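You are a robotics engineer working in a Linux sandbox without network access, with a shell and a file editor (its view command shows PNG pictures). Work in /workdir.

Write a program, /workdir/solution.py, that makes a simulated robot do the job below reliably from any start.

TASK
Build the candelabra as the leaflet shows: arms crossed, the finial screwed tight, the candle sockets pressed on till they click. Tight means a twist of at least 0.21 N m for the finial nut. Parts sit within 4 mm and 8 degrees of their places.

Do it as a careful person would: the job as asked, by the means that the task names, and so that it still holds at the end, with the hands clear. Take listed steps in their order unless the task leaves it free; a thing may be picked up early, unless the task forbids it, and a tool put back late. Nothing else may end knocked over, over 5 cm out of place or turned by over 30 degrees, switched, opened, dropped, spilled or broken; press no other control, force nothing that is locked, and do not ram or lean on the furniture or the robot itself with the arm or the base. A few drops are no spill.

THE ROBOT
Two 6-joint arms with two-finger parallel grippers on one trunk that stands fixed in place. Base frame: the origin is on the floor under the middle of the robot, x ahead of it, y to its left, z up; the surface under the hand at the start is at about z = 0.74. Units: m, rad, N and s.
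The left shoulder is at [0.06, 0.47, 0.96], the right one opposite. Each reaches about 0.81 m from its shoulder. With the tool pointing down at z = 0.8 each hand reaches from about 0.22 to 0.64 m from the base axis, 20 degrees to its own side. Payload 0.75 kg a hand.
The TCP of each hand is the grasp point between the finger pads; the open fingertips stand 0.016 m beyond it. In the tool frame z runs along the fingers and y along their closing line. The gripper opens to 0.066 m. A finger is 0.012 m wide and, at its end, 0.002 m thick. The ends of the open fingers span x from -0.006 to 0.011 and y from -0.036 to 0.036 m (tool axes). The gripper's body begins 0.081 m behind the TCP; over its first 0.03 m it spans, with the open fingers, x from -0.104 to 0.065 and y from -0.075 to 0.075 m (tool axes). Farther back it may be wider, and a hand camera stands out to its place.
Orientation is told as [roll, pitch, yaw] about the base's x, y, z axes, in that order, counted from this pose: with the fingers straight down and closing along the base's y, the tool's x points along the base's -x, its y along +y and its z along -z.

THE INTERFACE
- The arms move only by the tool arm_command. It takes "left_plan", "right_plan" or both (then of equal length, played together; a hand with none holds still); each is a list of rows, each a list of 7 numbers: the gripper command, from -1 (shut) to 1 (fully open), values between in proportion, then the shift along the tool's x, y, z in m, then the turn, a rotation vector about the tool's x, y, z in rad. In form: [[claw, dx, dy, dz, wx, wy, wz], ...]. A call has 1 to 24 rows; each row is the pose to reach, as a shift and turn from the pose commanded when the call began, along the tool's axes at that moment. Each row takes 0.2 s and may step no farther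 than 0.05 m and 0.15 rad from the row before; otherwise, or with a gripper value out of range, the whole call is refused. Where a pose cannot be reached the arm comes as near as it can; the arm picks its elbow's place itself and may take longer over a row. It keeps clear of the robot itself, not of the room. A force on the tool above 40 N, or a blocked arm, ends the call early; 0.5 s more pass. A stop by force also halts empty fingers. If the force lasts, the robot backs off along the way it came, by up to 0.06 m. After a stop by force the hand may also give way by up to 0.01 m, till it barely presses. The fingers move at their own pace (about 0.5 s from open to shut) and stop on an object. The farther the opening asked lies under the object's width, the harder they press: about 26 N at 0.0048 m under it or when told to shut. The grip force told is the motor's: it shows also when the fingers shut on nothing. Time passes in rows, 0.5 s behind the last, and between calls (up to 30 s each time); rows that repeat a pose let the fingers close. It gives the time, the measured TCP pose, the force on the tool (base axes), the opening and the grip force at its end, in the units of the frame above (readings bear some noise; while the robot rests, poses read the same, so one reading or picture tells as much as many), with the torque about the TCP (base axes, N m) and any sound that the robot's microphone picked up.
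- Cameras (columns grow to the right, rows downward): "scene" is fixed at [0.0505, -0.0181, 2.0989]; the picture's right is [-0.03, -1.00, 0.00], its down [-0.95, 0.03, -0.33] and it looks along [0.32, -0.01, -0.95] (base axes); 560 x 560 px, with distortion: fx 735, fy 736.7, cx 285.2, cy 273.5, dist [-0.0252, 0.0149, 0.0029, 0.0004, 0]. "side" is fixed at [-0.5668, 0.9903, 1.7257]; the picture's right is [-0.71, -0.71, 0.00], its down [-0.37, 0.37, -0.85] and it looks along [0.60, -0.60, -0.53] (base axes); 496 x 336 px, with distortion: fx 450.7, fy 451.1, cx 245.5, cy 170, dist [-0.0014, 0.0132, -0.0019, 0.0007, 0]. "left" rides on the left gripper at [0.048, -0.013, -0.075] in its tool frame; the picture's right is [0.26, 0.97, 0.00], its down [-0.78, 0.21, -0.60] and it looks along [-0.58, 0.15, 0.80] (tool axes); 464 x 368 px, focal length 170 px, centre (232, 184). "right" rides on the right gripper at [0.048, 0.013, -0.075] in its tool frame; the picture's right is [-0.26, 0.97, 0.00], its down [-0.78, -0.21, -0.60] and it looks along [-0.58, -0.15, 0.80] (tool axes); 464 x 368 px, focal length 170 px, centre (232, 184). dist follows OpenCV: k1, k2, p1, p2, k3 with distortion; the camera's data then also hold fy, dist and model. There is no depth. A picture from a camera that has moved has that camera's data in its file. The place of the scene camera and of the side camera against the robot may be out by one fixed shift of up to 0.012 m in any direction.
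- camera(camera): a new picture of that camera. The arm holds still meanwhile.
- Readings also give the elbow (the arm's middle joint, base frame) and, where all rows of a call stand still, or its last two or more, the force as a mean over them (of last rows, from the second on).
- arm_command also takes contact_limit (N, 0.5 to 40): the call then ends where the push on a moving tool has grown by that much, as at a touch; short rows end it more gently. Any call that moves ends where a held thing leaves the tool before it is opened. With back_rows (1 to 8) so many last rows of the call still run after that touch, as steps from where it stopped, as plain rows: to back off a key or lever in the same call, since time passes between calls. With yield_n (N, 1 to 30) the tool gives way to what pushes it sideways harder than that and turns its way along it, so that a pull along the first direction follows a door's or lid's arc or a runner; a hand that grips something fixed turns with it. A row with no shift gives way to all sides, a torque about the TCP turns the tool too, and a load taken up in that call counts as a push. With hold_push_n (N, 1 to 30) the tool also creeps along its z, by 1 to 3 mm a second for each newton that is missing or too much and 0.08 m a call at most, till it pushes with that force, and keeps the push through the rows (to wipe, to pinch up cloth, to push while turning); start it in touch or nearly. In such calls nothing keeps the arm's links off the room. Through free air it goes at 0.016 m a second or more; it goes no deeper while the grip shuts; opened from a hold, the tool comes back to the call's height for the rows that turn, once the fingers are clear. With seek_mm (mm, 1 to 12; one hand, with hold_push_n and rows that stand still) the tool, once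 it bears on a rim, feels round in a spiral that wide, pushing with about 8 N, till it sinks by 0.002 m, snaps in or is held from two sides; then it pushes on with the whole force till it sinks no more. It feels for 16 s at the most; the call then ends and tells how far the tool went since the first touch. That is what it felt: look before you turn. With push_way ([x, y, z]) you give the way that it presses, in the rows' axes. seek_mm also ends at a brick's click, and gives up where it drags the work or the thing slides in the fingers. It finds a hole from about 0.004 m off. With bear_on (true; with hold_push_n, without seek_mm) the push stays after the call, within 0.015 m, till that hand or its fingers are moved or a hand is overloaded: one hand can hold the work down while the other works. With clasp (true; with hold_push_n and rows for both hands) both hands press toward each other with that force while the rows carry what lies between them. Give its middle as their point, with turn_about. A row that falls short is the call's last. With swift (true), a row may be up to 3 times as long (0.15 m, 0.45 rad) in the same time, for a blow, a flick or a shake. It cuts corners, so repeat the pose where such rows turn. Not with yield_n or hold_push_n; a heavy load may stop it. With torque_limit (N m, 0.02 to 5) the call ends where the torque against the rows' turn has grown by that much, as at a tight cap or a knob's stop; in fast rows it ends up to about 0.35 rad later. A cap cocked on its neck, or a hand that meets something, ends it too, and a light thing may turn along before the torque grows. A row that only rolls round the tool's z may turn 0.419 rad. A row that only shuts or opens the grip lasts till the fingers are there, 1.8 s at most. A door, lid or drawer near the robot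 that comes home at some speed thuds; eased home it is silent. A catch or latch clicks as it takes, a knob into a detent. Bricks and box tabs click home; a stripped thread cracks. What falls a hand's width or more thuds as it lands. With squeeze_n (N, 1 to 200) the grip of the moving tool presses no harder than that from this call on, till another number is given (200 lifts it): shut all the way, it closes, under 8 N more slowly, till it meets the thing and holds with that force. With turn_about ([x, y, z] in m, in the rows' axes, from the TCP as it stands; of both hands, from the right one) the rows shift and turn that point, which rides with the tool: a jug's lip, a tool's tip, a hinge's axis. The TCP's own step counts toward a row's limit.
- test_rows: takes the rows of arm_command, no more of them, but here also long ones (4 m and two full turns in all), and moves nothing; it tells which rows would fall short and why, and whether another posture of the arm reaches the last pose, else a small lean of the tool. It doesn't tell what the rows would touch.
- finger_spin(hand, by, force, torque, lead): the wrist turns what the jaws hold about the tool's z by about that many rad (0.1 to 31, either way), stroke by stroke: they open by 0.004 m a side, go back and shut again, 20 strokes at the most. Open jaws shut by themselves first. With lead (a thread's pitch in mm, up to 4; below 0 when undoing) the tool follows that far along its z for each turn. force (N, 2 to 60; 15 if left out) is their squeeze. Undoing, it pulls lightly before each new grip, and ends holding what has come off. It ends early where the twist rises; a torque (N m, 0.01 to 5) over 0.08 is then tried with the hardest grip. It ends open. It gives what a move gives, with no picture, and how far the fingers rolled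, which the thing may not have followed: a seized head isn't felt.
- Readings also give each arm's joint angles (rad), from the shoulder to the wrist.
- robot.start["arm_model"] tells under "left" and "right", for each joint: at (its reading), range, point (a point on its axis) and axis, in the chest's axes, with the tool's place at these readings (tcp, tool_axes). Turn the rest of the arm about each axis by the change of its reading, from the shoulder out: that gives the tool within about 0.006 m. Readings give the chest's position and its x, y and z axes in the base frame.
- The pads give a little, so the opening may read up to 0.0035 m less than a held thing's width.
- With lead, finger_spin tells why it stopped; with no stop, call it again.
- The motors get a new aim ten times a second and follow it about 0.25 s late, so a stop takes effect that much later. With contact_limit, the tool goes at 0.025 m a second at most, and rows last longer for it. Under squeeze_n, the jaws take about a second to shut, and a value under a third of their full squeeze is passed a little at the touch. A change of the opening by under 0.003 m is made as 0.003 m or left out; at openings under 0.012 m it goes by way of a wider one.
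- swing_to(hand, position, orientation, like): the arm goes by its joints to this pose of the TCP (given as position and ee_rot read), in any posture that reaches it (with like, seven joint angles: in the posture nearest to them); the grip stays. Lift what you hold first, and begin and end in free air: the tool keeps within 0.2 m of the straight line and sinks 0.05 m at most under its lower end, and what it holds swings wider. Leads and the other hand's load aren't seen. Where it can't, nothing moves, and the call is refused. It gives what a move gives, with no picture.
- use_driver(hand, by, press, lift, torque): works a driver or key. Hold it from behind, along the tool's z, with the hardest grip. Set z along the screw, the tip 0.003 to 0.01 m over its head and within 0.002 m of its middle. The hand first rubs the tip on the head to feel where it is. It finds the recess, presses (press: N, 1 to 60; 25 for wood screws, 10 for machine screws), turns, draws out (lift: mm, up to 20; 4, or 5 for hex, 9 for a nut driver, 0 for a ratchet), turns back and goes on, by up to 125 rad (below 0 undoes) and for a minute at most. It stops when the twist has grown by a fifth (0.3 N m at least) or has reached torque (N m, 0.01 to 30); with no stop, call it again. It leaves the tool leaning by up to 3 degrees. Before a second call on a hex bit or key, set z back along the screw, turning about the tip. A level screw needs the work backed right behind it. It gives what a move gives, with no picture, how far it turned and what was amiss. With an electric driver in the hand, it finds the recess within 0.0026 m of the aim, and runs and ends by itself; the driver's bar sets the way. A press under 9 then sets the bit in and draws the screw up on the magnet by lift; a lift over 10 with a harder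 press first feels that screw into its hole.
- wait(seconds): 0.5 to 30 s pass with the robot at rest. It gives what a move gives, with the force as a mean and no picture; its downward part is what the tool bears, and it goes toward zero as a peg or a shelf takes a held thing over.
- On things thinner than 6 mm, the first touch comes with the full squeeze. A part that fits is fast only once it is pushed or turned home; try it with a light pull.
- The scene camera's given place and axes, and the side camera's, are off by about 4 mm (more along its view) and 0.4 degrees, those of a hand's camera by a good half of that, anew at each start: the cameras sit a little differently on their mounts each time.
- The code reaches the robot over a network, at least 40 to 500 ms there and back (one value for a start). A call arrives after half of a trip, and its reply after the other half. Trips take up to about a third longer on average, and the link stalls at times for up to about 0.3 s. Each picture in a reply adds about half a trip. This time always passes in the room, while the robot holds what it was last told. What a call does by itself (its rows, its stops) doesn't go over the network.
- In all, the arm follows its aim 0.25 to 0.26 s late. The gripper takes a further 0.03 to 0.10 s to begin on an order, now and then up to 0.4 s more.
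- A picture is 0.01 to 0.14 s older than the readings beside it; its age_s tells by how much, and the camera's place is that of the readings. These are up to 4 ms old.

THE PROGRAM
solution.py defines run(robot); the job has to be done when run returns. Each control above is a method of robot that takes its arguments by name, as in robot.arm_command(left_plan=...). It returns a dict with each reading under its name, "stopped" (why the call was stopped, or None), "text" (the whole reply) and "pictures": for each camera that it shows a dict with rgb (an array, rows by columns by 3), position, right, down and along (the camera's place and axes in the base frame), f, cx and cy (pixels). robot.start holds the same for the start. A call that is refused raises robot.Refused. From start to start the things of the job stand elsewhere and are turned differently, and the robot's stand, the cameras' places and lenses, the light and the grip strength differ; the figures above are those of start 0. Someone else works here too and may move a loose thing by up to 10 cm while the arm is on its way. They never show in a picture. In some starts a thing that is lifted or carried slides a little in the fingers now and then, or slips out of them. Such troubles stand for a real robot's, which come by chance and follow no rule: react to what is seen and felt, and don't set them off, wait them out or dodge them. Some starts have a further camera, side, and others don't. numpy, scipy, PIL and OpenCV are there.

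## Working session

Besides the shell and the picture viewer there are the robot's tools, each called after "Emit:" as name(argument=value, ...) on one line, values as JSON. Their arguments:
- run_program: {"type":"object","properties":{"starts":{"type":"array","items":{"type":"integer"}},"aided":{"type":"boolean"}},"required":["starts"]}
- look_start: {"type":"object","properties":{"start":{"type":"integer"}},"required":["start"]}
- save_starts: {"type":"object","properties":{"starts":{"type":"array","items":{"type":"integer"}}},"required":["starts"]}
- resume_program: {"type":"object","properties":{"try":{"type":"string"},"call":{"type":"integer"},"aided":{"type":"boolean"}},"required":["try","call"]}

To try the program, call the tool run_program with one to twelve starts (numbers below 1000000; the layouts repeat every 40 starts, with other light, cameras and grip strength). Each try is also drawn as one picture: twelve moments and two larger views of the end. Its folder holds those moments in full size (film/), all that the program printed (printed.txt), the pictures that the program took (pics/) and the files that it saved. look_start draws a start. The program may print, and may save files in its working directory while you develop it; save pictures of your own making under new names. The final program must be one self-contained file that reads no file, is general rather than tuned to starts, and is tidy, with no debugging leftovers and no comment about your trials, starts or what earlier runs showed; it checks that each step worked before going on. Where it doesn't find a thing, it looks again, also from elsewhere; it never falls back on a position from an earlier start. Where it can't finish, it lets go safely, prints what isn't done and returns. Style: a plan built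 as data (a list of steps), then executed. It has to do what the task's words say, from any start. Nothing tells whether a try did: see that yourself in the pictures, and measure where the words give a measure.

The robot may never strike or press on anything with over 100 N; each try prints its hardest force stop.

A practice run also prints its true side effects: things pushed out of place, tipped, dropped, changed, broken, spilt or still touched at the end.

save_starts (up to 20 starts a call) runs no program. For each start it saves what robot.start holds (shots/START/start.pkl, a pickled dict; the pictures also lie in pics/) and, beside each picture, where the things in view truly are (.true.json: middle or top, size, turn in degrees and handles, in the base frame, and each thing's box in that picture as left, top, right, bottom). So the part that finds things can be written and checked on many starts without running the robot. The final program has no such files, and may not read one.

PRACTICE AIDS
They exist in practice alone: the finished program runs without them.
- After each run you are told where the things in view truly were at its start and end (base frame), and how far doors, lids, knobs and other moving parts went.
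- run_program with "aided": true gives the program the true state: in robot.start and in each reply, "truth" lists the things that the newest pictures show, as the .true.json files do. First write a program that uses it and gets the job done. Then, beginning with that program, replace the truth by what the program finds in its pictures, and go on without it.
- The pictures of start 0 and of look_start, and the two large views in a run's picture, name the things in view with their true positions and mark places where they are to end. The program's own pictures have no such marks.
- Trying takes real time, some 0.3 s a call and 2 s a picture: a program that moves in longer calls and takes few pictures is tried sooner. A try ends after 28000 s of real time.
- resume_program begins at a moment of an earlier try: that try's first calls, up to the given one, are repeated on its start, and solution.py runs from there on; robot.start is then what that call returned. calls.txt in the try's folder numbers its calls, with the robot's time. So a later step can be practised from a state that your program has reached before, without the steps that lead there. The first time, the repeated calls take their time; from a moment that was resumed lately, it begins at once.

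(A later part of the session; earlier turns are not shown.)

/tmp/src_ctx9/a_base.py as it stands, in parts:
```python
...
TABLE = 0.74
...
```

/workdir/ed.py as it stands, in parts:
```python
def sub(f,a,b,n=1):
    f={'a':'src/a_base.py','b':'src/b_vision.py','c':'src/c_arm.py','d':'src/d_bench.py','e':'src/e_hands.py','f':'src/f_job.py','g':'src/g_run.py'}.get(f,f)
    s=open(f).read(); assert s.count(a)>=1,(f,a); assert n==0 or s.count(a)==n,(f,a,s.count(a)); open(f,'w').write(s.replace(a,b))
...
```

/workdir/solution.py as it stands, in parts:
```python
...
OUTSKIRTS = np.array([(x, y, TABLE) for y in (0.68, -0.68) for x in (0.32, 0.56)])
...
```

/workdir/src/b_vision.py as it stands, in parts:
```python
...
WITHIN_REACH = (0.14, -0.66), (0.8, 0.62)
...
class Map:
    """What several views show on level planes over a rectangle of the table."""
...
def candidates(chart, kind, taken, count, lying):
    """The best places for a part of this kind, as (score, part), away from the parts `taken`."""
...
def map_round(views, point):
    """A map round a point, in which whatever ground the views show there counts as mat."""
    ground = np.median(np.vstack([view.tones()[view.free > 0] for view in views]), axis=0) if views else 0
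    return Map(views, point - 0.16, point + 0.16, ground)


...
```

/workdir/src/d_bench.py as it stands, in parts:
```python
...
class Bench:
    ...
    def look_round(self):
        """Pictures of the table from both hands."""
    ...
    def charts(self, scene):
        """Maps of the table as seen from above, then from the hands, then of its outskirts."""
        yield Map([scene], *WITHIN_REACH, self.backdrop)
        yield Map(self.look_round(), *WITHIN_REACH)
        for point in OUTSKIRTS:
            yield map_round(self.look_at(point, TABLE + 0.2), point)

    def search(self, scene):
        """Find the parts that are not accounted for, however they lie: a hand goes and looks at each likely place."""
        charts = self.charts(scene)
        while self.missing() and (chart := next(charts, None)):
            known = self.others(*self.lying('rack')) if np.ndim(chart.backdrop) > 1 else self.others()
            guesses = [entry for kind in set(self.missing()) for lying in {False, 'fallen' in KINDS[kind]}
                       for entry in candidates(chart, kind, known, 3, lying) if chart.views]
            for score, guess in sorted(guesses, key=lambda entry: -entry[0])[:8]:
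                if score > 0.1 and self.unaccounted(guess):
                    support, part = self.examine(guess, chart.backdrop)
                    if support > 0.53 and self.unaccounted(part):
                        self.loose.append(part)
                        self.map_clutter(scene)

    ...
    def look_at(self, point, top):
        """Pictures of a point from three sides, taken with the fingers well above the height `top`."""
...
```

```bash
cd /workdir; cat src/e_hands.py src/g_run.py
```

```text
# ---------------------------------------------------------------- taking, carrying and setting down

def standing(kind):
    """The axes with which a part of this kind may be stood on the table."""
    return [rz(angle) for angle in HEADINGS[:18:2]] if kind == 'arm' else [np.eye(3)]


def halfway(kind):
    """The axes with which a fallen part may be let go: on its side, or so that it rights itself."""
    return [tipped(kind, angle, KINDS[kind].get('rights', np.pi / 2)) for angle in HEADINGS[::3]]


def confirm(bench, view, part):
    """Find a loose part in a hand's picture near the place where it is thought to be, and lying as it is thought to."""
    others = bench.others(part)
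    support = fit([part], [view], sliding(part, 0.005), others)
    if support < 0.68:
        rival, seen = identify([view], part, others)
        if support < 0.45 or rival > support + 0.12 and abs(seen.R[:, 2] - part.R[:, 2]).max() > 0.3:
            bench.loose.remove(part)
            raise Failed(f'the {part.kind} is not where it was')


def gauge(arm, view):
    """Measure how the part lies in the fingers; where it does not show as expected, it may have slid."""
    x, y, z = arm.R.T
    rated = []
    for scale in (1, 3):
        part = arm.holding()
        pads = arm.R @ (pinch(arm.held)[1] - arm.held.p)
        freedom = [np.r_[0.003 * scale * x, 0, 0, 0], np.r_[0.0007 * y, 0, 0, 0], np.r_[0.0015 * scale * z, 0, 0, 0],
                   turning(y, 0.03 * scale ** 1.5, pads)] + [turning(UP, 0.02)] * (part.kind == 'arm')
        rated.append((fit([part], [view], freedom) - 0.04 * (scale - 1), part))
        if rated[0][0] > 0.7:
            break
    support, part = max(rated, key=lambda entry: entry[0])
    if support < 0.35:
        raise Failed(f'the {part.kind} does not lie in the fingers as it should')
    arm.held = arm.relative(part)


def descend(arm, p, R):
    arm.line(p + 0.012 * UP, R)
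    arm.settle(p + 0.012 * UP, R, 0.0015)
    arm.line(p, R, 0.006)


def close_on(arm, part):
    arm.grip(0)
    if not -0.005 < arm.width - pinch(arm.relative(part))[0] < 0.004:
        raise Failed(f'the fingers did not close on the {part.kind}')


def pick_up(bench, move):
    arm, part = move.arm, move.part
    arm.opening, part.R = opening_for(move.held), move.axes
    p, R = tool_pose(part, move.held)
    bench.travel(arm, arm.joints(over(p), R, 0.05))
    confirm(bench, arm.look(), part)
    p, R = tool_pose(part, move.held)
    descend(arm, p, R)
    arm.settle(p, R, 0.0012)
    if arm.push > TOUCH:
        arm.line(arm.p + 0.0015 * UP)
    close_on(arm, part)
    arm.held = arm.relative(part)
    arm.held.p[1] -= pinch(arm.held)[1][1]
    bench.loose.remove(part)
    arm.line(over(arm.p), R, 0.015)
    gauge(arm, arm.look())


def let_go(arm, rise):
    """Open the fingers a little and draw them off, upward unless one lies under the part; gives the part as left."""
    part, arm.held = arm.holding(), None
    arm.grip(min(arm.width + 0.011, WIDEST))
    arm.line(arm.p + rise * (UP if abs(arm.R[2, 1]) < 0.3 else -arm.R[:, 2]), step=0.02)
    return part


def put_down(bench, arm, goal):
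    p, R = tool_pose(goal, arm.held)
    bench.travel(arm, arm.joints(p + LOOK * UP, R, 0.1))
    with contextlib.suppress(Failed):
        gauge(arm, arm.look())
    p, R = tool_pose(goal, arm.held)
    descend(arm, p, R)
    left = let_go(arm, LOOK)
    if goal.upright:
        bench.loose.append(goal.moved(np.r_[left.p[:2], goal.p[2]]))
        confirm(bench, arm.look(), bench.loose[-1])
    else:
        arm.line(arm.p + LOOK * UP)
        bench.scan()


def put_back(bench, arm):
    """Put the held part down on the nearest free place."""
    part, columns = arm.holding(), bench.columns()
    axes = standing(part.kind) if part.upright else [rz(angle) @ part.R for angle in HEADINGS[::3]]
    spots = bench.spots(part, axes, arm, np.vstack([columns, bench.reserved]), 24)
    goals = [like for spot in spots for like in likenesses(spot)]
    _, best = bench.best_pose(arm, [tool_pose(goal, arm.held) for goal in goals], arm.width + 0.011, columns, LOOK)
    if best is None:
        raise Failed(f'there is no place to put the {part.kind} down')
    put_down(bench, arm, goals[best])


def best_spot(bench, part, axes, onward, reserved=()):
    """The best Move to a free place, counting what `onward` says it will cost to go on from there."""
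    columns = bench.columns(part)
    best = Move(np.inf, part)
    spots = [bench.spots(part, axes, arm, np.vstack([columns, bench.reserved, *reserved]), 40) for arm in bench.arms]
    if apart(part.p, bench.arms[0].shoulder) > apart(part.p, bench.arms[1].shoulder):
        spots.reverse()
    for tried, spot in enumerate(filter(None, itertools.chain(*itertools.zip_longest(*spots)))):
        if best.cost < (8 if tried > 16 else 1 if part.upright else 3):
            break
        move = bench.plan(part, likenesses(spot), LOOK, columns)
        if move.cost < best.cost:
            best = min(best, move._replace(cost=move.cost + onward(spot)), key=lambda option: option.cost)
    return best


def set_aside(bench, part, onward=None, reserved=()):
    """The best Move that stands a part on a free place from where it can go on; else one that turns it part way."""
    def later(spot):
        return bench.plan(spot, [], 0, np.vstack([bench.columns(part, *bench.built), bench.reserved[:1]])).cost

    def rising(spot):
        stood = likenesses(resting(part.kind, spot.middle, np.eye(3)))
        return 0 if 'rights' in part.shape else bench.plan(spot, stood, LOOK, bench.columns(part)).cost + 2

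    move = best_spot(bench, part, standing(part.kind), onward or later, reserved)
    if move.cost > 8 and not part.upright:
        return min(move, best_spot(bench, part, halfway(part.kind), rising, reserved), key=lambda move: move.cost)
    return move


def neighbours(bench, part):
    """The movable parts round this one, those first that are likeliest to be in a hand's way."""
    return sorted((other for other in bench.loose if other is not part and other.kind != 'rack'),
                  key=lambda other: min(apart(column, part.middle) - column[2] - column[4] / 2
                                        for column in cylinders(other)))


def make_room(bench, part):
    """The Move that takes away a neighbour which keeps the hands from this part."""
    for count in (1, 2, 3, 4):
        cost, group = min(((bench.plan(part, [], 0, bench.columns(part, *group)).cost, group)
                           for group in itertools.combinations(neighbours(bench, part)[:4], count)),
                          key=lambda option: option[0], default=(np.inf, ()))
        if cost < bench.plan(part, [], 0, bench.columns(part)).cost - 0.5:
            return min((set_aside(bench, neighbour, None, cylinders(part) + [0, 0, 0.12, 0, 0]) for neighbour in group),
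                       key=lambda move: move.cost)
    return Move(np.inf, part)


def pull_clear(bench, part):
    """Pinch a part wherever the fingers get round it, and lay it on a free place; tells whether there was a way."""
    for opening in (0.026, 0.036, 0.046, 0.056, 0.064):
        poses = [pose for pose in rough_grips(part) if bench.fits_round(part, pose, opening - 0.004)]
        arm, index = bench.best_hand(poses, opening, bench.columns(part), LOOK)
        if index is not None:
            break
    else:
        return False
    (p, R), before, arm.opening = poses[index], part.middle, opening
    bench.travel(arm, arm.joints(over(p), R, 0.05))
    confirm(bench, arm.look(), part)
    descend(arm, p + part.middle - before, R)
    arm.grip(0)
    if arm.width < EMPTY:
        raise Failed(f'the fingers did not close on the {part.kind}')
    arm.held = arm.relative(part)
    bench.loose.remove(part)
    arm.line(over(arm.p), R, 0.015)
    put_back(bench, arm)
    return True


def carry(bench, move):
    """Make a Move on the table, or else something that will make it possible."""
    way = move if move.arm else make_room(bench, move.part)
    if way.arm:
        pick_up(bench, way)
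        put_down(bench, way.arm, way.goal)
        return
    close = [other for other in neighbours(bench, move.part)[:2] if in_the_way(other, cylinders(move.part), 0.04)]
    if not any(pull_clear(bench, part) for part in (move.part, *close)):
        raise Failed(f'there is no way to move the {move.part.kind}')


def take(bench, kind, goals, rise):
    """Get a part of this kind into the hand that can bring it to one of the goals, as (arm, goal). On the way a part
    may have to be stood up, brought nearer or freed of a neighbour."""
    for _ in range(8):
        if not bench.lying(kind):
            raise Failed(f'no {kind} is to be seen')
        direct = sorted((bench.plan(part, goals, rise, bench.columns(part)) if part.upright else Move(np.inf, part)
                         for part in bench.lying(kind)), key=lambda move: (move.cost, not move.part.upright))
        detour = best = direct[0]
        for part in (move.part for move in direct if best.cost > (8 if kind == 'candle' else 4)):
            detour = set_aside(bench, part, lambda spot: bench.plan(spot, goals, rise, bench.columns(part)).cost)
            if detour.arm:
                break
        if best.arm and best.cost <= detour.cost:
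            pick_up(bench, best)
            return best.arm, best.goal
        carry(bench, detour)
    raise Failed(f'the {kind} cannot be brought to its place')


PLAN = [
    ('find the parts', Bench.survey),
    ('bring the foot within reach of both hands', slide_foot),
    ('clear the table round the foot', clear_round),
    ('thread the first purple bead', thread, 'purple bead'),
    ('thread the spacer', thread, 'spacer'),
    ('thread the pink bead', thread, 'pink bead'),
    ('thread the first arm', thread_arm),
    ('thread the second purple bead', thread, 'purple bead'),
    ('thread the second arm across the first', thread_arm),
    ('start the finial on its thread', start_finial),
    ('screw the finial tight', screw_finial),
    *[(f'put on drip ring {n}', crown, 'ring') for n in (1, 2, 3, 4)],
    *[step for n in (1, 2, 3, 4) for step in ((f'put on socket {n}', crown, 'socket'),
                                              (f'press socket {n} until it clicks', press_socket))],
    *[(f'put in candle {n}', crown, 'candle') for n in (1, 2, 3, 4)],
    ('take the hands away', Bench.park),
]


def withdraw(bench, arm):
    """Draw a hand back from whatever it was doing, and put down what it still holds."""
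    arm.read(bench.robot.wait(seconds=0.5))
    if arm.held:
        arm.grip(0)
    if arm.width < EMPTY or not arm.held:
        arm.held = None
        arm.grip(min(arm.width + 0.011, WIDEST))
    top = max([TABLE + 0.03] + [top for x, y, _, _, top in bench.columns() if apart((x, y), arm.p) < 0.1])
    with contextlib.suppress(Failed):
        arm.line(arm.p + np.clip(top + 0.045 - arm.p[2], 0.01, 0.15) * UP, step=0.015)
    arm.reset(arm.aim)
    if arm.held:
        put_back(bench, arm)


def recover(bench):
    """Clear the hands and look at the table afresh; tells whether the step has turned out to be done."""
    for arm in bench.arms:
        if arm.aim is not arm.rest:
            withdraw(bench, arm)
    return bench.built and bench.scan()


def attempt(bench, text, action, *arguments):
    """Do one step, again if need be; tells whether it was done."""
    for arm in bench.arms:
        arm.balks = []
    for tries in range(6):
        try:
            if not (tries and recover(bench)):
                action(bench, *arguments)
            return True
        except (Failed, bench.robot.Refused) as trouble:
            print(f'Could not {text}: {trouble}.')
            for arm in bench.arms:
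                arm.balks.append(arm.q)
    return False


def run(robot):
    bench, left = Bench(robot), list(PLAN)
    while left and attempt(bench, *left[0]):
        left.pop(0)
    if left:
        with contextlib.suppress(Failed, robot.Refused):
            recover(bench)
    print('Not done: ' + '; '.join(step[0] for step in left) + '.' if left else 'The candelabra is built.')
```

```bash
cd /workdir; cat src/f_job.py
```

```text
# ---------------------------------------------------------------- the steps of the job

STACKED = {'purple bead': 0.028, 'pink bead': 0.028, 'spacer': 0.013, 'arm': 0.014}
ROD_SIDE, PITCH = 0.0078, 0.00088
STROKE = 2.7  # how far the wrist rolls to either side
TIGHT = 0.38  # the wrist's reading for a tight finial; it includes the wrist's own friction

# The height above a pin's flange at which a part comes to rest, that at which it has to find its way in, and how far
# it must sink from there to count as in.
CROWN = {'ring': (0, PIN_TOP - FLANGE, 0.004), 'socket': (0.0055, PIN_TOP - FLANGE, 0.004),
         'candle': (0.0205, 0.004 + CUP, 0.005)}

# Where to tap, one after the other, along and across the hand's heading (in steps of the search).
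TAPS = np.array([(0, 0), (1, 0), (-1, 0), (0, 0.8), (0, -0.8), (2, 0), (-2, 0), (1.1, 0.9), (-1.1, -0.9), (1.1, -0.9),
                 (-1.1, 0.9), (3, 0), (-3, 0), (0, 1.7), (0, -1.7), (2.2, 1), (-2.2, -1), (2.2, -1), (-2.2, 1)])


def lane(start, end):
    """Cylinders over the way that the foot slides."""
    return np.array([(x, y, 0.07, TABLE, TABLE + 0.02) for x, y, _ in np.linspace(start, end, 12)])


def crown_over(place):
    """The cylinder that the candelabra's arms and drip rings will fill."""
    return np.array([(*place[:2], 0.122, TABLE, TABLE + 0.2)])


def overreach(bench, place):
    """How far the foot at this place is beyond each hand's reach; the finial's hand has to stand upright over it."""
    finial = next(iter(bench.lying('finial')), bench.foot)
    return [apart(place, arm.shoulder) - reach
            for arm, reach in zip(sorted(bench.arms, key=lambda arm: apart(arm.shoulder, finial.p)), (0.553, 0.59))]


def choose_station(bench):
    """A place for the foot that both hands reach well and that few parts must be cleared from."""
    def cost(place):
        total = sum(40 * max(beyond + 0.03, 0) + 600 * max(beyond + 0.009, 0) for beyond in overreach(bench, place))
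        total += 600 * max(0.068 - bench.lookup(bench.ground, place), 0) + 30 * max(0.31 - place[0], 0)
        for part in bench.loose:
            weight = {'rack': 50, 'candle': 50, 'arm': 2}.get(part.kind, 1)
            total += weight * (in_the_way(part, lane(bench.foot.p, place), 0.012) or
                               part.kind in CROWN and in_the_way(part, crown_over(place), 0.013))
        return total + 3 * apart(place, bench.foot.p)

    return min(np.array(list(itertools.product(np.arange(0.29, 0.41, 0.01), np.arange(-0.04, 0.041, 0.01), [TABLE]))),
               key=cost)


def clear(bench, hindered):
    """Set aside the parts for which `hindered` holds, the easiest first."""
    for _ in range(12):
        parts = [part for part in bench.loose if part.kind not in ('rack', 'candle') and hindered(part)]
        if not parts:
            return
        carry(bench, set_aside(bench, min(parts, key=lambda part: bench.plan(part, [], 0, bench.columns(part)).cost)))
    raise Failed('the place round the foot does not get clear')


def cramped(bench, part, place, columns):
    """Whether a part near this place would be hard to pick up between these cylinders and the candles."""
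    columns = np.vstack([columns, cylinders(*bench.lying('rack'), *bench.lying('candle'))])
    return apart(part.p, place) < 0.25 and bench.plan(part, [], 0, columns).cost > 2.5


def clear_lane(bench):
    """Choose the foot's station, and move away whatever lies in its way there."""
    station = choose_station(bench)
    bench.reserved = np.vstack([crown_over(station), lane(bench.foot.p, station)])
    foot = cylinders(*(part.moved(station) for part in bench.built))
    clear(bench, lambda part: in_the_way(part, bench.reserved[1:], 0.01) or cramped(bench, part, station, foot))
    return station


def clear_round(bench):
    """Move away the parts that could not be picked up from under the candelabra's arms."""
    bench.reserved = crown_over(bench.foot.p)
    clear(bench, lambda part: cramped(bench, part, bench.foot.p, bench.reserved if part.kind in (
        'ring', 'socket', 'finial') else cylinders(*bench.built)))


def rod_pose(foot, held, heading):
    return tool_pose(foot.moved(foot.p, rz(heading)), held)


def stand_off(arm, p, R):
    """The tool place above this one, and as far back as the arm allows, from which the camera has the foot in view."""
    places = [p + 0.125 * UP - back * np.cross(R[:, 1], UP) for back in (0.125, 0.08, 0.04, 0)]
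    return next((place for place in places if arm.joints(place, R, 0.03) is not None), places[-1])


def pinch_rod(arm, foot, held, heading):
    """Close the fingers on the rod from this heading; gives the direction and the width that they measure."""
    arm.grip(0.034)
    arm.line(*rod_pose(foot, held, heading), 0.015)
    arm.settle(*rod_pose(foot, held, heading), 0.002)
    close_on(arm, foot)
    return bearing(arm.R[:, 1]), arm.width


def rod_yaw(*pinches):
    """The yaw of the square rod that these pinches imply."""
    directions, widths = np.transpose(pinches)
    yaws = np.radians(np.arange(90))
    angles = directions - yaws[:, None]
    misfit = ROD_SIDE * (abs(np.cos(angles)) + abs(np.sin(angles))) - widths
    return yaws[np.argmin(misfit.var(axis=1) + 0.3 * misfit.mean(axis=1) ** 2)]


def drag(arm, goal, R):
    """Pull something heavy along: the command runs ahead by as much as the joints gave way on the first half."""
    path = arm.straight(goal, R, 0.008)
    half = max(len(path) // 2, min(len(path), 5))
    arm.follow(path[:half])
    lag = arm.q - arm.aim
    if apart(arm.p, goal) > 0.012:
        arm.send(list(np.linspace(arm.aim, path[-1] - lag, len(path) - half + 5)[1:]))
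    arm.send(list(np.linspace(arm.aim, arm.q - arm.lag.mean(axis=0), 3)[1:]))


def slide_foot(bench):
    """Slide the foot by its rod to the station, and turn it on the way so that the arms will point to the corners."""
    station = clear_lane(bench)
    (foot, rod), options = bench.built, []
    for arm, (_, held), heading in itertools.product(bench.arms, holds(foot), HEADINGS):
        def cost(place, twist):
            pose = rod_pose(foot.moved(place), held, heading + twist)
            return bench.best_pose(arm, [pose], 0.04, bench.columns(*bench.built), 0.12)[0]

        if cost(foot.p, 0) < np.inf:
            for step in (-0.45, 0.45):
                twists = [twist for twist in np.arange(-0.8, 0.81, 0.2)
                          if max(cost(station, twist), cost(station, twist + step)) < 4]
                total = max(cost(foot.p, 0), cost(foot.p, step), cost((foot.p + station) / 2, 0),
                            cost(station, 0), cost(station, step)) - 0.1 * len(twists)
                options.append((total, arm, held, heading, step, twists))
    total, arm, held, heading, step, twists = min(options, key=lambda option: option[0], default=[np.inf] * 6)
    if total == np.inf:
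        raise Failed('no hand can slide the foot')
    p, R = rod_pose(foot, held, heading + step)
    arm.opening = 0.05
    bench.travel(arm, arm.joints(stand_off(arm, p, R), R, 0.1))
    locate(bench, arm, arm.look())
    p, R = rod_pose(foot, held, heading + step)
    arm.line(p + (stand_off(arm, p, R) - p) / 3, R)
    yaw = rod_yaw(pinch_rod(arm, foot, held, heading + step), pinch_rod(arm, foot, held, heading))
    most = 5 * apart(foot.p, station)
    heading += np.clip(min(twists + [0], key=lambda twist: abs(wrap(yaw + twist - np.pi / 4, np.pi / 2))), -most, most)
    drag(arm, *rod_pose(foot.moved(station), held, heading))
    foot.p = rod.p = np.r_[(arm.p + arm.R @ held.p)[:2], TABLE]
    foot.R = rod.R = rz(rod_yaw((bearing(arm.R[:, 1]), arm.width), pinch_rod(arm, foot, held, heading + step)))
    arm.grip(0.04)
    arm.line(stand_off(arm, arm.p, arm.R))
    locate(bench, arm, arm.look())
    if apart(foot.p, station) > 0.025 or max(overreach(bench, foot.p)) > 0:
        raise Failed('the foot did not come to its station')


def locate(bench, arm, view, near=()):
    """Correct the candelabra's place by a hand's picture: as a whole, then the parts `near` by themselves."""
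    hiding = [arm.holding()] if arm.held else []
    fit(bench.built, [view], shifts(0.007, 0.007), hiding)
    if bench.placed('arm'):
        fit(bench.built, [view], [turning(UP, 0.08)], hiding)
    if fit(bench.built, [view], shifts(0.001, 0.001, 0.0015), hiding) < 0.35:
        raise Failed('the candelabra is not where it was')
    hiding += [part for part in bench.others(*near) if part.kind != 'arm']
    if near and fit(near, [view], shifts(0.002, 0.002), hiding) < 0.35:
        raise Failed(f'the {near[0].kind} is not to be seen')


def pile(bench, base):
    """The pin at this base, if there is one, and what sits on it."""
    return [part for part in bench.built if apart(part.p, base.p) < 0.02 and base is not bench.foot]


def offer(bench, arm, yaw, place, depth, step):
    """Bring the held part over its place, and tap about there until it sinks in by `depth`."""
    def mouth():
        return place.base.at(0, place.mouth)

    def pose():
        return tool_pose(arm.held.moved(mouth(), rz(yaw)), arm.held)

    bench.due = arm.held.kind, yaw, place
    p, R = pose()
    ahead = np.cross(R[:, 1], UP)
    forward = R[2, 2] < -0.95 and arm.joints(p + 0.04 * UP + 0.02 * ahead, R) is not None
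    lookout = p + 0.04 * UP + 0.02 * ahead * forward
    bench.travel(arm, arm.joints(lookout, R, 0.2))
    for taps in (TAPS[:3], TAPS[:7], TAPS):
        view = arm.look()
        gauge(arm, view)
        locate(bench, arm, view, pile(bench, place.base))
        p, R = pose()
        for along, across in taps * step:
            arm.poise(p + along * ahead + across * R[:, 1], R, arm.held.p, 0.009, 0.0004)
            if arm.sink(arm.held.p, mouth()[2] - depth - 0.003) < mouth()[2] - depth:
                return
            arm.follow([arm.lowered(arm.q, arm.held.p, mouth()[2] + 0.014)])
        arm.line(lookout, R)
    raise Failed(f'the {arm.held.kind} does not go on')


def lower_to(arm, z):
    """Lower the held part along what guides it; gives the height that it came to."""
    arm.line(arm.p + (z - arm.holding().p[2]) * UP, step=0.008)
    return arm.holding().p[2]


def check(bench, arm, part, near=()):
    """Make sure from above that a part of the candelabra sits where it belongs."""
    view = arm.look()
    locate(bench, arm, view, near)
    for bar in bench.placed('arm') if not near else ():
        fit([bar], [view], [turning(UP, 0.06)], bench.others(bar))
    seen = part.moved(part.p)
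    support = fit([seen], [view], shifts(0.001, 0.001, 0.001), bench.others(part))
    if support < 0.4 or view.tint(seen) < 0.3 or np.linalg.norm(seen.p - part.p) > 0.0035:
        raise Failed(f'the {part.kind} does not sit in its place')


def inspect(bench, arm, yaw=0.0):
    """Count the part that was due as built, if it passes the check."""
    kind, _, place = bench.due
    bench.built.append(Part(kind, place.base.at(0, place.rest), rz(yaw)))
    try:
        check(bench, arm, bench.built[-1], pile(bench, place.base))
    except Failed:
        bench.built.pop()
        raise
    bench.due = None


def on_rod(bench):
    """The next place on the rod."""
    return Place(bench.foot, COLLAR + sum(STACKED.get(part.kind, 0) for part in bench.built), ROD_TOP)


def stack_top(bench):
    return bench.foot.at(0, on_rod(bench).rest)


def thread(bench, kind):
    """Put a bead or the spacer on the rod, as far down as the hand has room."""
    def release():
        return bench.foot.at(0, max(on_rod(bench).rest, ROD_TOP - 0.08))

    arm, goal = take(bench, kind, likenesses(Part(kind, release() + 0.01 * UP)), ROD_TOP + TABLE + 0.03 - release()[2])
    offer(bench, arm, goal.yaw, on_rod(bench), 0.005, 0.003)
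    lower_to(arm, release()[2] + 0.001)
    let_go(arm, ROD_TOP + TABLE + 0.025 - arm.p[2])
    inspect(bench, arm)


def thread_arm(bench):
    """Put an arm on the square of the rod; the second goes across the first."""
    first = bench.placed('arm')
    yaws = first[0].yaw + np.array([-0.5, 0.5]) * np.pi if first else bench.foot.yaw + np.arange(4) * np.pi / 2
    seat = stack_top(bench) + 0.01 * UP
    arm, goal = take(bench, 'arm', [Part('arm', seat, rz(yaw)) for yaw in yaws], ROD_TOP + TABLE + 0.04 - seat[2])
    offer(bench, arm, goal.yaw, on_rod(bench), 0.005, 0.002)
    through = bench.foot.p[2] + SQUARE_TOP - 0.007
    arm.sink(arm.held.p, through - 0.002)
    start = arm.aim

    def swing_to(angle):
        twist = arm.inverse(arm.p, rz(angle) @ arm.R) - arm.inverse(arm.p, arm.R)
        arm.send(list(np.linspace(arm.aim, start + twist, 6)[1:]))

    for swing in (0.07, 0, -0.07, -0.14, 0, 0.14, 0.22, 0.3, 0, -0.22, -0.3, -0.4, -0.5, -0.6, -0.7, -0.8, 0, 0.4, 0.5,
                  0.6, 0.7, 0.8):
        if arm.holding().p[2] < through:
            break
        swing_to(swing)
        if abs(arm.twist) > 0.19:
            swing_to(swing + 0.11 * np.sign(arm.twist))
            break
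    else:
        raise Failed('the arm does not go on the square')
    lower_to(arm, stack_top(bench)[2])
    inspect(bench, arm, let_go(arm, ROD_TOP + TABLE + 0.04 - arm.p[2]).yaw)


def roll(arm, angle, pace, **options):
    arm.send(list(np.linspace(arm.aim, arm.aim + ROLL_JOINT * angle, int(abs(angle) / pace) + 2)[1:]), **options)


def bear(arm, angle):
    """Lean on what is held, or ease off, by turning the shoulder's command."""
    arm.send(list(np.linspace(arm.aim, arm.aim + SHOULDER_JOINT * angle, int(abs(angle) / 0.008) + 2)[1:]))


def start_finial(bench):
    """Set the finial on the rod's tip and give it a first turn; a light pull tells whether the thread has caught."""
    arm, goal = take(bench, 'finial', likenesses(Part('finial', bench.foot.at(0, ROD_TOP))), 0.03)
    yaw = goal.yaw + arm.inverse(*tool_pose(goal, arm.held))[5] + 2.3
    for _ in range(4):
        offer(bench, arm, yaw, on_rod(bench), 0.0015, 0.0015)
        roll(arm, STROKE - arm.aim[5], 0.24)
        height = arm.p[2]
        bear(arm, -0.05)
        if arm.p[2] < height + 0.003:
            bear(arm, 0.025)
            arm.held = bench.due = None
            bench.built.append(Part('finial', bench.foot.at(0, ROD_TOP - 0.005)))
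            return arm.grip(0.046)
        arm.line(arm.p + 0.03 * UP)
    raise Failed('the finial does not catch the thread')


def grip_finial(bench, arm, angle):
    """Take the finial on the rod, with the wrist's axis on the rod's and at this angle, and lean on it."""
    finial, = bench.placed('finial')
    arm.grip(0.046)
    roll(arm, angle - arm.aim[5], 0.39)
    locate(bench, arm, arm.look())
    p, R = finial.at(0, 0.03), attitude(bearing(arm.R[:, 1]) - np.pi / 2)
    arm.poise(p, R, np.zeros(3), 0.004, 0.0005)
    arm.sink(np.zeros(3), p[2])
    close_on(arm, finial)
    bear(arm, 0.02)


def screw_finial(bench):
    """Run the finial down, stroke by stroke, and tighten it by the flats. Leaning on it keeps the foot still."""
    finial, = bench.placed('finial')
    arm = min(bench.arms, key=lambda arm: (arm.aim is arm.rest, apart(arm.shoulder, finial.p)))
    if arm.aim is arm.rest:
        arm.opening = 0.046
        bench.travel(arm, arm.joints(finial.at(0, 0.065), attitude(bearing(finial.p - arm.shoulder)), 0.1))
    for _ in range(12):
        grip_finial(bench, arm, -STROKE)
        roll(arm, 2 * STROKE, 0.24, torque_limit=0.12)
        finial.p[2] = max(finial.p[2] - PITCH * (arm.q[5] + STROKE) / (2 * np.pi), stack_top(bench)[2])
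        seated = arm.reply['stopped']
        arm.send([arm.q - arm.lag.mean(axis=0)])
        if seated and finial.p[2] < stack_top(bench)[2] + 2 * PITCH:
            break
    else:
        raise Failed('the finial does not run down')
    arm.grip(0.046)
    arm.line(arm.p + 0.035 * UP)
    arm.reset(arm.aim)
    grip_finial(bench, arm, -1.0)
    widths = [arm.width]
    for _ in range(2):
        bear(arm, -0.02)
        grip_finial(bench, arm, -1.0 + len(widths) * np.pi / 12)
        widths.append(arm.width)
    if np.argmin(widths) < 2:
        bear(arm, -0.02)
        grip_finial(bench, arm, -1.0 + np.argmin(widths) * np.pi / 12)
    twists = [0]
    while np.mean(twists[-2:]) < TIGHT:
        if len(twists) > 25:
            raise Failed('the finial does not get tight')
        roll(arm, 0.04, 0.02)
        twists.append(arm.twist)
    print(f'The finial is tightened to {np.mean(twists[-2:]):.2f} N m.')
    arm.send([arm.q - arm.lag.mean(axis=0)])
    arm.grip(0.046)
    arm.line(arm.p + LOOK * UP)
    finial.p = stack_top(bench)
    check(bench, arm, finial)
    bench.built += [Part('pin', part.at(x, FLANGE)) for part in bench.placed('arm') for x in (-PIN, PIN)]


def crown(bench, kind):
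    """Put a ring, socket or candle on the next pin that lacks one, beginning far from the candles' rack."""
    rest, mouth, depth = CROWN[kind]
    pin = max((pin for pin in bench.placed('pin') if all(part.kind != kind for part in pile(bench, pin))),
              key=lambda pin: apart(pin.p, bench.arms[1].shoulder))
    arm, goal = take(bench, kind, likenesses(Part(kind, pin.at(0, rest + 0.004))), mouth - rest + 0.035)
    for _ in range(3):
        offer(bench, arm, goal.yaw, Place(pin, rest, mouth), depth, 0.0015)
        if lower_to(arm, pin.p[2] + rest) < pin.p[2] + rest + 0.0045:
            break
        lower_to(arm, pin.p[2] + mouth + 0.02)
    else:
        raise Failed(f'the {kind} sticks on the way down')
    let_go(arm, LOOK)
    inspect(bench, arm)


def press_socket(bench):
    """Press the last socket straight down, with both fingertips on its rim, until it clicks."""
    socket, opening = bench.placed('socket')[-1], 0.022
    ways = [(np.array([0.007 if lean else 0.002, 0, 0.016]), attitude(heading, lean))
            for lean in (0, 0.1, 0.2, 0.3, 0.4) for heading in HEADINGS]
    poses = [(socket.at(0, CUP) - R @ tip, R) for tip, R in ways]
    arm, index = bench.best_hand(poses, opening, bench.columns(socket), 0.035)
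    if index is None:
        raise Failed('no hand can press the socket')
    (tip, R), arm.opening = ways[index], opening
    bench.travel(arm, arm.joints(poses[index][0] + 0.035 * UP, R))
    check(bench, arm, socket, pile(bench, socket))
    arm.poise(socket.at(0, CUP) - R @ tip, R, tip, 0.009, 0.0006)
    arm.sink(tip, socket.p[2] + CUP)
    start, lead = arm.aim, arm.compliance(tip)
    for force in np.arange(4, 37, 3):
        arm.send([start + force * lead] * 2)
        clicked = arm.heard('snap', 'click')
        if clicked or arm.push > 26:
            break
    arm.send([start])
    arm.line(arm.p + LOOK * UP, R, 0.012)
    if not clicked:
        raise Failed('the socket does not click')
    socket.p[2] -= 0.0015
```

```bash
cd /workdir; cat lk.py; cat t26.py; cat dev/drop2.py; cat ed.py; cat st.py
```

```text
exec(open('/workdir/st.py').read())
import pickle
L=pickle.load(open('/tmp/looks.pkl','rb'))
def V(o):
    out=[]
    for d in o['views']:
        v=View.__new__(View); v.__dict__.update(d); v.rgb=np.float32(v.rgb); v.free=np.float32(v.free); out.append(v)
    return out
def case(run,i): return next(o for o in L if o['run'].endswith(run) and o['i']==i)
def sheet(items,half,name='v/m.png',size=380,cols=4):
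    ims=[]
    for v,p,lab in items:
        c=v.project(p.middle).astype(int); h=half; big=cv2.copyMakeBorder(np.uint8(v.rgb),300,300,300,300,0); k=size/2/h
        im=cv2.resize(big[c[1]+300-h:c[1]+300+h,c[0]+300-h:c[0]+300+h],(size,size),interpolation=cv2.INTER_CUBIC)
        for q in v.project(edges([p],v,[])[0]): cv2.circle(im,tuple(((q-c+h+.5)*k).astype(int)),1,(255,255,0),-1)
        cv2.putText(im,lab,(3,14),0,.45,(255,0,0),1); ims.append(im)
    ims+=[0*ims[0]]*(-len(ims)%cols)
    cv2.imwrite(name,np.vstack([np.hstack(ims[k:k+cols]) for k in range(0,len(ims),cols)])[...,::-1])
exec(open('/workdir/lk.py').read())
items=[]
for r,i in (('061_start17',191),('063_start43',327),('063_start48',103)):
    o=case(r,i); p=Part(*o['oldp'])
    for v in V(o):
        q=p.moved(p.p); s=fit([q],[v],shifts(.001,.001),[Part(*x) for x in o['others']]); items.append((v,q,'%s %.2f'%(r,s)))
sheet(items,125,size=500,cols=3)
RNG = np.random.default_rng()
_travel = Bench.travel
def travel(self, arm, goal, margin=0.02):
    arm.dropping = bool(arm.held and self.due and not arm.balks and RNG.random() < {'ring': .15, 'socket': .3, 'candle': .3}.get(arm.held.kind, .6))
    try: _travel(self, arm, goal, margin)
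    finally: arm.dropping = False
Bench.travel = travel
_send0 = Arm.send
def send0(self, aims, **kw):
    if not getattr(self, 'dropping', False): return _send0(self, aims, **kw)
    self.dropping = False; steps = []
    for a, b in zip([self.aim, *aims], aims):
        count = self.rows_between(a, b); steps += [a + (b - a) * (k + 1) / count for k in range(count)]
    k = min(RNG.integers(2, 11), len(steps) - 1)
    _send0(self, steps[:k]); say('  DROP', self.held.kind, self.p, k, len(steps))
    self.opening = min(self.width + .012, WIDEST)
    _send0(self, steps[k:k + 1]); self.grip(0); raise Failed('dropped')
Arm.send = send0
def sub(f,a,b,n=1):
    f={'a':'src/a_base.py','b':'src/b_vision.py','c':'src/c_arm.py','d':'src/d_bench.py','e':'src/e_hands.py','f':'src/f_job.py','g':'src/g_run.py'}.get(f,f)
    s=open(f).read(); assert s.count(a)>=1,(f,a); assert n==0 or s.count(a)==n,(f,a,s.count(a)); open(f,'w').write(s.replace(a,b))
def between(f,a,b,new):
    f={'a':'src/a_base.py','b':'src/b_vision.py','c':'src/c_arm.py','d':'src/d_bench.py','e':'src/e_hands.py','f':'src/f_job.py','g':'src/g_run.py'}.get(f,f)
    s=open(f).read(); i=s.index(a); j=s.index(b,i) if b else len(s); open(f,'w').write(s[:i]+new+s[j:])
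# offline: bench=bench_at(run, step)
exec(open('/workdir/show.py').read().split("if __name__")[0])
def bench_at(run,step):
    D=load(run);S=D['states'][step];b=Bench(Fake(0))
    for a,(e,m,aim,rest,o,h,lag) in zip(b.arms,S['arms']):
        a.error,a.mount,a.aim,a.opening,a.held=e,m,a.rest if rest else aim,o,h and Part(*h);a.q=a.aim+a.lag.mean(axis=0);a.p,a.R=a.pose(a.q)
    b.overhead.error=S['overhead'][0]
    b.loose=[Part(*p) for p in S['loose']];b.built=[Part(*p) for p in S['built']];b.__dict__.update(S['rest'])
    b.clutter=[(np.float32(f),t) for f,t in S['maps'][0]];b.ground=np.float32(S['maps'][1])
    b.mat=np.unpackbits(S['mat'])[:b.ground.size].reshape(b.ground.shape)>0
    return b
def plot(b,name='v/m.png',extra=()):
    sc=3;im=np.zeros((*b.ground.shape,3),np.uint8);im[b.ground>0]=(90,140,90);im[b.clutter[0][0]<=0]=(0,140,200);im[b.clutter[1][0]<=0]=(0,0,200)
    im=cv2.resize(im[::-1,::-1],None,fx=2,fy=2,interpolation=cv2.INTER_NEAREST);H,W=im.shape[:2]
    for p in b.loose+b.built+list(extra):
        for x,y,r,_,_ in cylinders(p): cv2.circle(im,(int(W-(y-AREA[0][1])*1000),int(H-(x-AREA[0][0])*1000)),int(r*1000),(255,255,255),1)
        if p in b.loose: cv2.putText(im,p.kind[:4],(int(W-(p.p[1]-AREA[0][1])*1000)+14,int(H-(p.p[0]-AREA[0][0])*1000)),0,.45,(0,255,255),1)
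    cv2.imwrite(name,im)
def views_of(D,b,ids):
    out=[]
    for i in ids:
        v=D['views'][i]
        if v['h']=='scene':
            w=View(dict(v['pic'],rgb=v['rgb']));e=b.overhead.error;w.c,w.R=w.c+e[:3],turn(e[3:])@w.R
        else:
            a=b.arms[v['h']=='right'];w=View(dict(v['pic'],rgb=v['rgb']));w.c,w.R=a.camera(v['q']);p,R=a.pose(v['q'])
            w.hide_fingers([p+finger_points(v['width'],side,(0.016,-0.06))@R.T for side in(-1,1)])
        w.id=i;out.append(w)
    return out
```

```bash
cd /workdir; cat > /tmp/e.py <<'E'
from ed import *
sub('d','''        """Maps of the table as seen from above, then from the hands, then of its outskirts."""
        yield Map([scene], *WITHIN_REACH, self.backdrop)
        yield Map(self.look_round(), *WITHIN_REACH)
        for point in OUTSKIRTS:
            yield map_round(self.look_at(point, TABLE + 0.2), point)
''','''        """Maps of the table as seen from above, then from the hands."""
        yield Map([scene], *WITHIN_REACH, self.backdrop)
        yield Map(self.look_round(), *WITHIN_REACH)
''')
sub('d',"candidates(chart, kind, known, 3, lying) if chart.views]","candidates(chart, kind, known, 3, lying)]")
E
python3 /tmp/e.py; python3 - <<'E'
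import sys; sys.path.insert(0,'/workdir')
E
cat mk.py; cat show.py; cat dev/wrap.py; ls runs | tail -30
```

```text
#!/usr/bin/env python
# mk.py final | mk.py dev [stop=N] [from=runs/NNN_startS:step] [extra=dev/x.py]
import sys,glob,pickle,zlib,base64
src=''.join(open(f).read() for f in sorted(glob.glob('/workdir/src/[a-z]_*.py')))
o=dict(a.split('=') for a in sys.argv[2:])
if sys.argv[1]=='dev':
    res,first='',0
    if 'from' in o:
        d,first=o['from'].split(':');first=int(first);S=pickle.load(open(d+'/log.pkl','rb'))['states'][first]
        res=base64.b64encode(zlib.compress(pickle.dumps(S))).decode();print('resume at call',S['n'],len(res))
    if 'extra' in o: src+='\n'+open(o['extra']).read()
    src+='\nSTOP=%s\nFIRST=%d\nRESUME=%r\n'%(o.get('stop',0),first,res)+open('/workdir/dev/wrap.py').read()
open('/workdir/solution.py','w').write(src);compile(src,'s','exec')
# show.py RUN calls a b | fits i j k ... | views i j k
exec(open('/workdir/off.py').read())
def load(run):
    d=sorted(glob.glob(f'/workdir/runs/{run}*'),key=len)[0] if '/' not in run else run
    return pickle.load(open(d+'/log.pkl','rb'))
ARMS={n:Arm(Fake(0),n) for n in('left','right')}
def mkview(D,i):
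    v=D['views'][i]
    if v['h']=='scene':
        return None
    w=View(dict(f=v['f'],cx=232.,cy=184.,position=v['c'],right=v['R'][:,0],down=v['R'][:,1],along=v['R'][:,2],rgb=v['rgb']))
    a=ARMS[v['h']];a.error=v['error'];p,R=a.pose(v['q']);w.p,w.tR=p,R;w.eye=a;w.q=v['q']
    w.hide_fingers([p+finger_points(v['width'],side,(0.016,-0.06))@R.T for side in(-1,1)]);return w
def fitpic(D,i,size=110,scale=3,which='after',dots=True):
    f=D['fits'][i];v=mkview(D,f['view']);parts=[Part(*p) for p in f[which]];others=[Part(*p) for p in f['others']]
    pts=edges(parts,v,others)[0];u=v.project(pts) if len(pts) else v.project(parts[0].p)[None]
    im=cv2.resize(np.uint8(255*np.clip(D['views'][f['view']]['rgb'][...,::-1]/255,0,1)**.7),None,fx=scale,fy=scale,interpolation=cv2.INTER_CUBIC)
    if dots:
      for a in u: cv2.circle(im,tuple(np.int32(((a+.5)*scale-.5)*8)),5,(0,0,255),-1,cv2.LINE_AA,3)
    c=(u.min(0)+u.max(0))/2;lo=np.clip(c-size/2,0,[464-size,368-size]).astype(int)*scale
    return im[lo[1]:lo[1]+size*scale,lo[0]:lo[0]+size*scale]
if __name__=='__main__':
    D=load(sys.argv[1]);a=sys.argv[3:]
    if sys.argv[2]=='calls':
        err={v['h']:v['error'] for v in D['views']}
        for c in D['calls']:
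            if int(a[0])<=c['n']<=int(a[1]):
                A=ARMS[c['h']];A.error=err.get(c['h'],A.error);p,R=A.pose(c['q'])
                print(c['n'],c['h'][0],c['by'][:6],p,'hd %.1f'%np.degrees(bearing(R[:,1])-np.pi/2),'lag',((c['q']-c['aim'])*1e3).round().astype(int),'F',c['F'],'M',c['M'],'w',c['w'],c['gf'])
    if sys.argv[2].startswith('fits'):
        size=int(sys.argv[2][4:] or 110);sc=max(1,390//size)
        mosaic([fitpic(D,int(i),size,sc) for i in a],min(len(a),1600//(size*sc)),labels=a)
    if sys.argv[2]=='views':
        mosaic([np.uint8(255*(D['views'][int(i)]['rgb'][...,::-1]/255)**.8) for i in a],3,labels=a)
    if sys.argv[2]=='multi':   # show.py - multi[size] run:fit ...
        pass


# ======== development wrapper
import pickle, os, sys, time, traceback, base64, zlib
np.set_printoptions(precision=4, suppress=True, linewidth=200)
VERBOSE = False
D = dict(views=[], fits=[], calls=[], states={}, notes=[])
NAME = {'foot': 'candelabra foot', 'arm': 'candelabra arm', 'ring': 'drip ring', 'spacer': 'gem spacer', 'finial': 'finial nut',
        'purple bead': 'faceted bead', 'pink bead': 'faceted bead', 'candle': 'taper candle'}
class Spy:
    def __init__(s, robot, n): s.r = robot; s.start = robot.start; s.Refused = robot.Refused; s.n = n; s.t = 0; s.truth = None; s.rgb = None
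    def __getattr__(s, name):
        f = getattr(s.r, name)
        def g(**kw):
            s.n += 1
            r = f(**kw); s.t = r.get('time', s.t); s.truth = r.get('truth', s.truth)
            if name == 'camera': s.pic = r['pictures'][kw['camera']]; s.rgb = s.pic['rgb']
            else:
                extra = [l[:260] for l in r['text'].split('\n') if not l.startswith(('left_', 'right_', 'chest', 'time')) and 'joints allow' not in l and l.strip()]
                if name != 'test_rows' and (r.get('stopped') or 'heard' in r['text'] or 'short' in r['text']): say('  !', name, extra)
            return r
        return g
LINES = []
def say(*a): LINES.append(' '.join(map(str, ['[%d %.0fs]' % (ROBOT.n, ROBOT.t), *a])))
def snap(parts): return [(p.kind, p.p.copy(), p.R.copy()) for p in parts]
def wrap_look(cls):
    old = cls.look
    def look(self):
        v = old(self); v.id = len(D['views'])
        D['views'].append(dict(rgb=ROBOT.rgb, given=getattr(self, 'given', None) and (self.given.c, self.given.R), pic={k: x for k, x in ROBOT.pic.items() if k != 'rgb'}, c=v.c, R=v.R, q=v.q, f=v.f, h=getattr(self, 'name', 'scene'), width=getattr(self, 'width', 0), truth=ROBOT.truth,
                               n=ROBOT.n, by=sys._getframe(1).f_code.co_name, error=self.error.copy()))
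        return v
    cls.look = look
wrap_look(Arm); wrap_look(Overhead)
_fit = fit
def fit(parts, views, freedom, others=()):
    by = sys._getframe(1).f_code.co_name; before = snap(parts)
    s = _fit(parts, views, freedom, others)
    if by not in ('detect', 'sightings', 'identify', '<genexpr>'):
        D['fits'].append(dict(view=views[0].id, by=by, before=before, after=snap(parts), support=s, others=snap(others)))
        if by == 'gone' and s > .62: pass
        elif VERBOSE or s < .45 or by != 'locate' or parts[0].kind != 'foot': say('   fit', len(D['fits']) - 1, by, parts[0].kind, 'sup %.2f' % s, 'd', ((parts[0].p - before[0][1]) * 1e3).round(1), np.degrees(turn_of(parts[0].R @ before[0][2].T)).round(1))
    return s
_send = Arm.send
def send(self, aims, **kw):
    try: _send(self, aims, **kw)
    finally: D['calls'].append(dict(n=ROBOT.n, h=self.name, by=sys._getframe(1).f_code.co_name, aim=self.aim.copy(), q=self.q.copy(), F=self.reply[self.name + '_ft_force'], M=self.reply[self.name + '_wrist_torque'], w=self.width, gf=self.reply[self.name + '_gripper_force']))
Arm.send = send
_sink = Arm.sink
def sink(self, offset, z):
    a = self.p + self.R @ offset; r = _sink(self, offset, z)
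    say('   sink from', a, 'to', self.p + self.R @ offset, 'want %.4f' % z, 'F', self.reply[self.name + '_ft_force']); return r
Arm.sink = sink
_identify = identify
def identify(views, guess, others):
    s, p = _identify(views, guess, others)
    if views:
        D['fits'].append(dict(view=views[0].id, views=[v.id for v in views], by='identify', before=snap([guess]), after=snap([p]), support=s, others=snap(others)))
    say('   fit', len(D['fits']) - 1, 'identify', p.kind, len(views), 'views sup %.2f' % s, p.middle, 'tilt %.0f' % np.degrees(np.arccos(p.R[2, 2])), 'yaw %.0f' % np.degrees(bearing(p.R[:, 2]))); return s, p
_scan = Bench.search
def scan(self, *a):
    _scan(self, *a); say('  scan', [(p.kind[:4], *(p.p[:2] * 1e3).round().astype(int).tolist(), round(float(getattr(p, 'score', 0)), 2)) + (() if p.upright else ('lying',)) for p in self.built[:1] + self.loose])
Bench.search = scan
_pull = pull_clear
def pull_clear(bench, part):
    say('  pull', part.kind, part.middle); r = _pull(bench, part); say('  pulled', r); return r
_pick = pick_up
def pick_up(bench, move):
    say('  pick', move.part.kind, move.part.p[:2], move.arm.name, 'cost %.2f lean %.2f' % (move.cost, np.arccos(-tool_pose(move.part.moved(move.part.p, move.axes), move.held)[1][2, 2])), '->', move.goal and move.goal.p)
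    _pick(bench, move); a = move.arm
    say('  held', (a.held.p * 1e3).round(1), 'w', a.width, 'gf', a.reply[a.name + '_gripper_force'])
def state(bench):
    return dict(n=ROBOT.n, arms=[(a.error, a.mount, a.aim, a.aim is a.rest, a.opening, a.held and snap([a.held])[0], a.lag) for a in bench.arms], overhead=(bench.overhead.error, bench.overhead.given.c, bench.overhead.given.R),
                loose=snap(bench.loose), built=snap(bench.built), rest={k: v for k, v in bench.__dict__.items() if k in ('reserved',)}, backdrop=None,
                mat=None if bench.mat is None else np.packbits(bench.mat))
def restore(robot, S):
    class R0: pass
    r0 = R0(); r0.start = dict(robot.start)
    if 'left_position' not in r0.start: r0.start.update(robot.wait(seconds=0.5))
    r0.start['pictures'] = {k: robot.camera(camera=k)['pictures'][k] for k in ('left', 'right', 'scene')}
    bench = Bench(r0); bench.robot = bench.overhead.robot = robot
    for a, (e, m, aim, rest, o, h, lag) in zip(bench.arms, S['arms']):
        a.robot = robot; a.error, a.mount, a.aim, a.opening, a.held = e, m, a.rest if rest else aim, o, h and Part(*h); a.read(a.reply)
    bench.overhead.error = S['overhead'][0]
    bench.loose = [Part(*p) for p in S['loose']]; bench.built = [Part(*p) for p in S['built']]; bench.__dict__.update(S['rest'])
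    ch = Map([], *AREA); sh = len(ch.x), len(ch.y)
    bench.mat = np.unpackbits(S['mat'])[:sh[0] * sh[1]].reshape(sh) > 0
    bench.clutter = [(np.ones((1, 1)), 0)]; bench.ground = None
    return bench
_run = run
def run(robot):
    global ROBOT, Bench
    S = pickle.loads(zlib.decompress(base64.b64decode(RESUME))) if RESUME else None
    ROBOT = Spy(robot, S['n'] if S else 0); t0 = time.time()
    for k, (text, action, *args) in enumerate(PLAN):
        def step(bench, *a, action=action, text=text, k=k):
            if k not in D['states']: D['states'][k] = state(bench); D['states'][k]['maps'] = [(np.float16(f), t) for f, t in bench.clutter], None if bench.ground is None else np.float16(bench.ground)
            say('== step', k, text, 'real %.0f' % (time.time() - t0))
            return action(bench, *a)
        PLAN[k] = (text, step, *args)
    if STOP: del PLAN[STOP:]
    if S:
        del PLAN[:FIRST]
        b = restore(ROBOT, S); b.clutter = [(np.float32(f), t) for f, t in S['maps'][0]]; b.ground = np.float32(S['maps'][1])
        Bench = lambda robot: b
    global print
    print = say
    try: _run(ROBOT)
    except Failed: pass
    except Exception: say('FAILED ' + traceback.format_exc()[-900:])
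    finally:
        del print
        open('printed_full.txt', 'w').write('\n'.join(LINES))
        print('\n'.join([l[:900 if 'File' in l else 150] for l in LINES if 'FAILED' in l or 'Could not' in l or 'is built' in l or ('!' in l and 'snap' not in l and 'torque grew' not in l) or 'N m' in l][-14:] + [l for l in LINES if '== step' in l][-1:]))
        print('end real %.0f' % (time.time() - t0)); pickle.dump(D, open('log.pkl', 'wb'))
058_start12
058_start17
058_start20
058_start34
058_start5
059_start1
059_start17
059_start20
059_start28
059_start34
059_start5
060_start34
061_start1
061_start17
061_start20
061_start28
061_start34
061_start5
062_start41
062_start46
062_start50
062_start53
063_start42
063_start43
063_start44
063_start47
063_start48
063_start49
063_start51
063_start52
```

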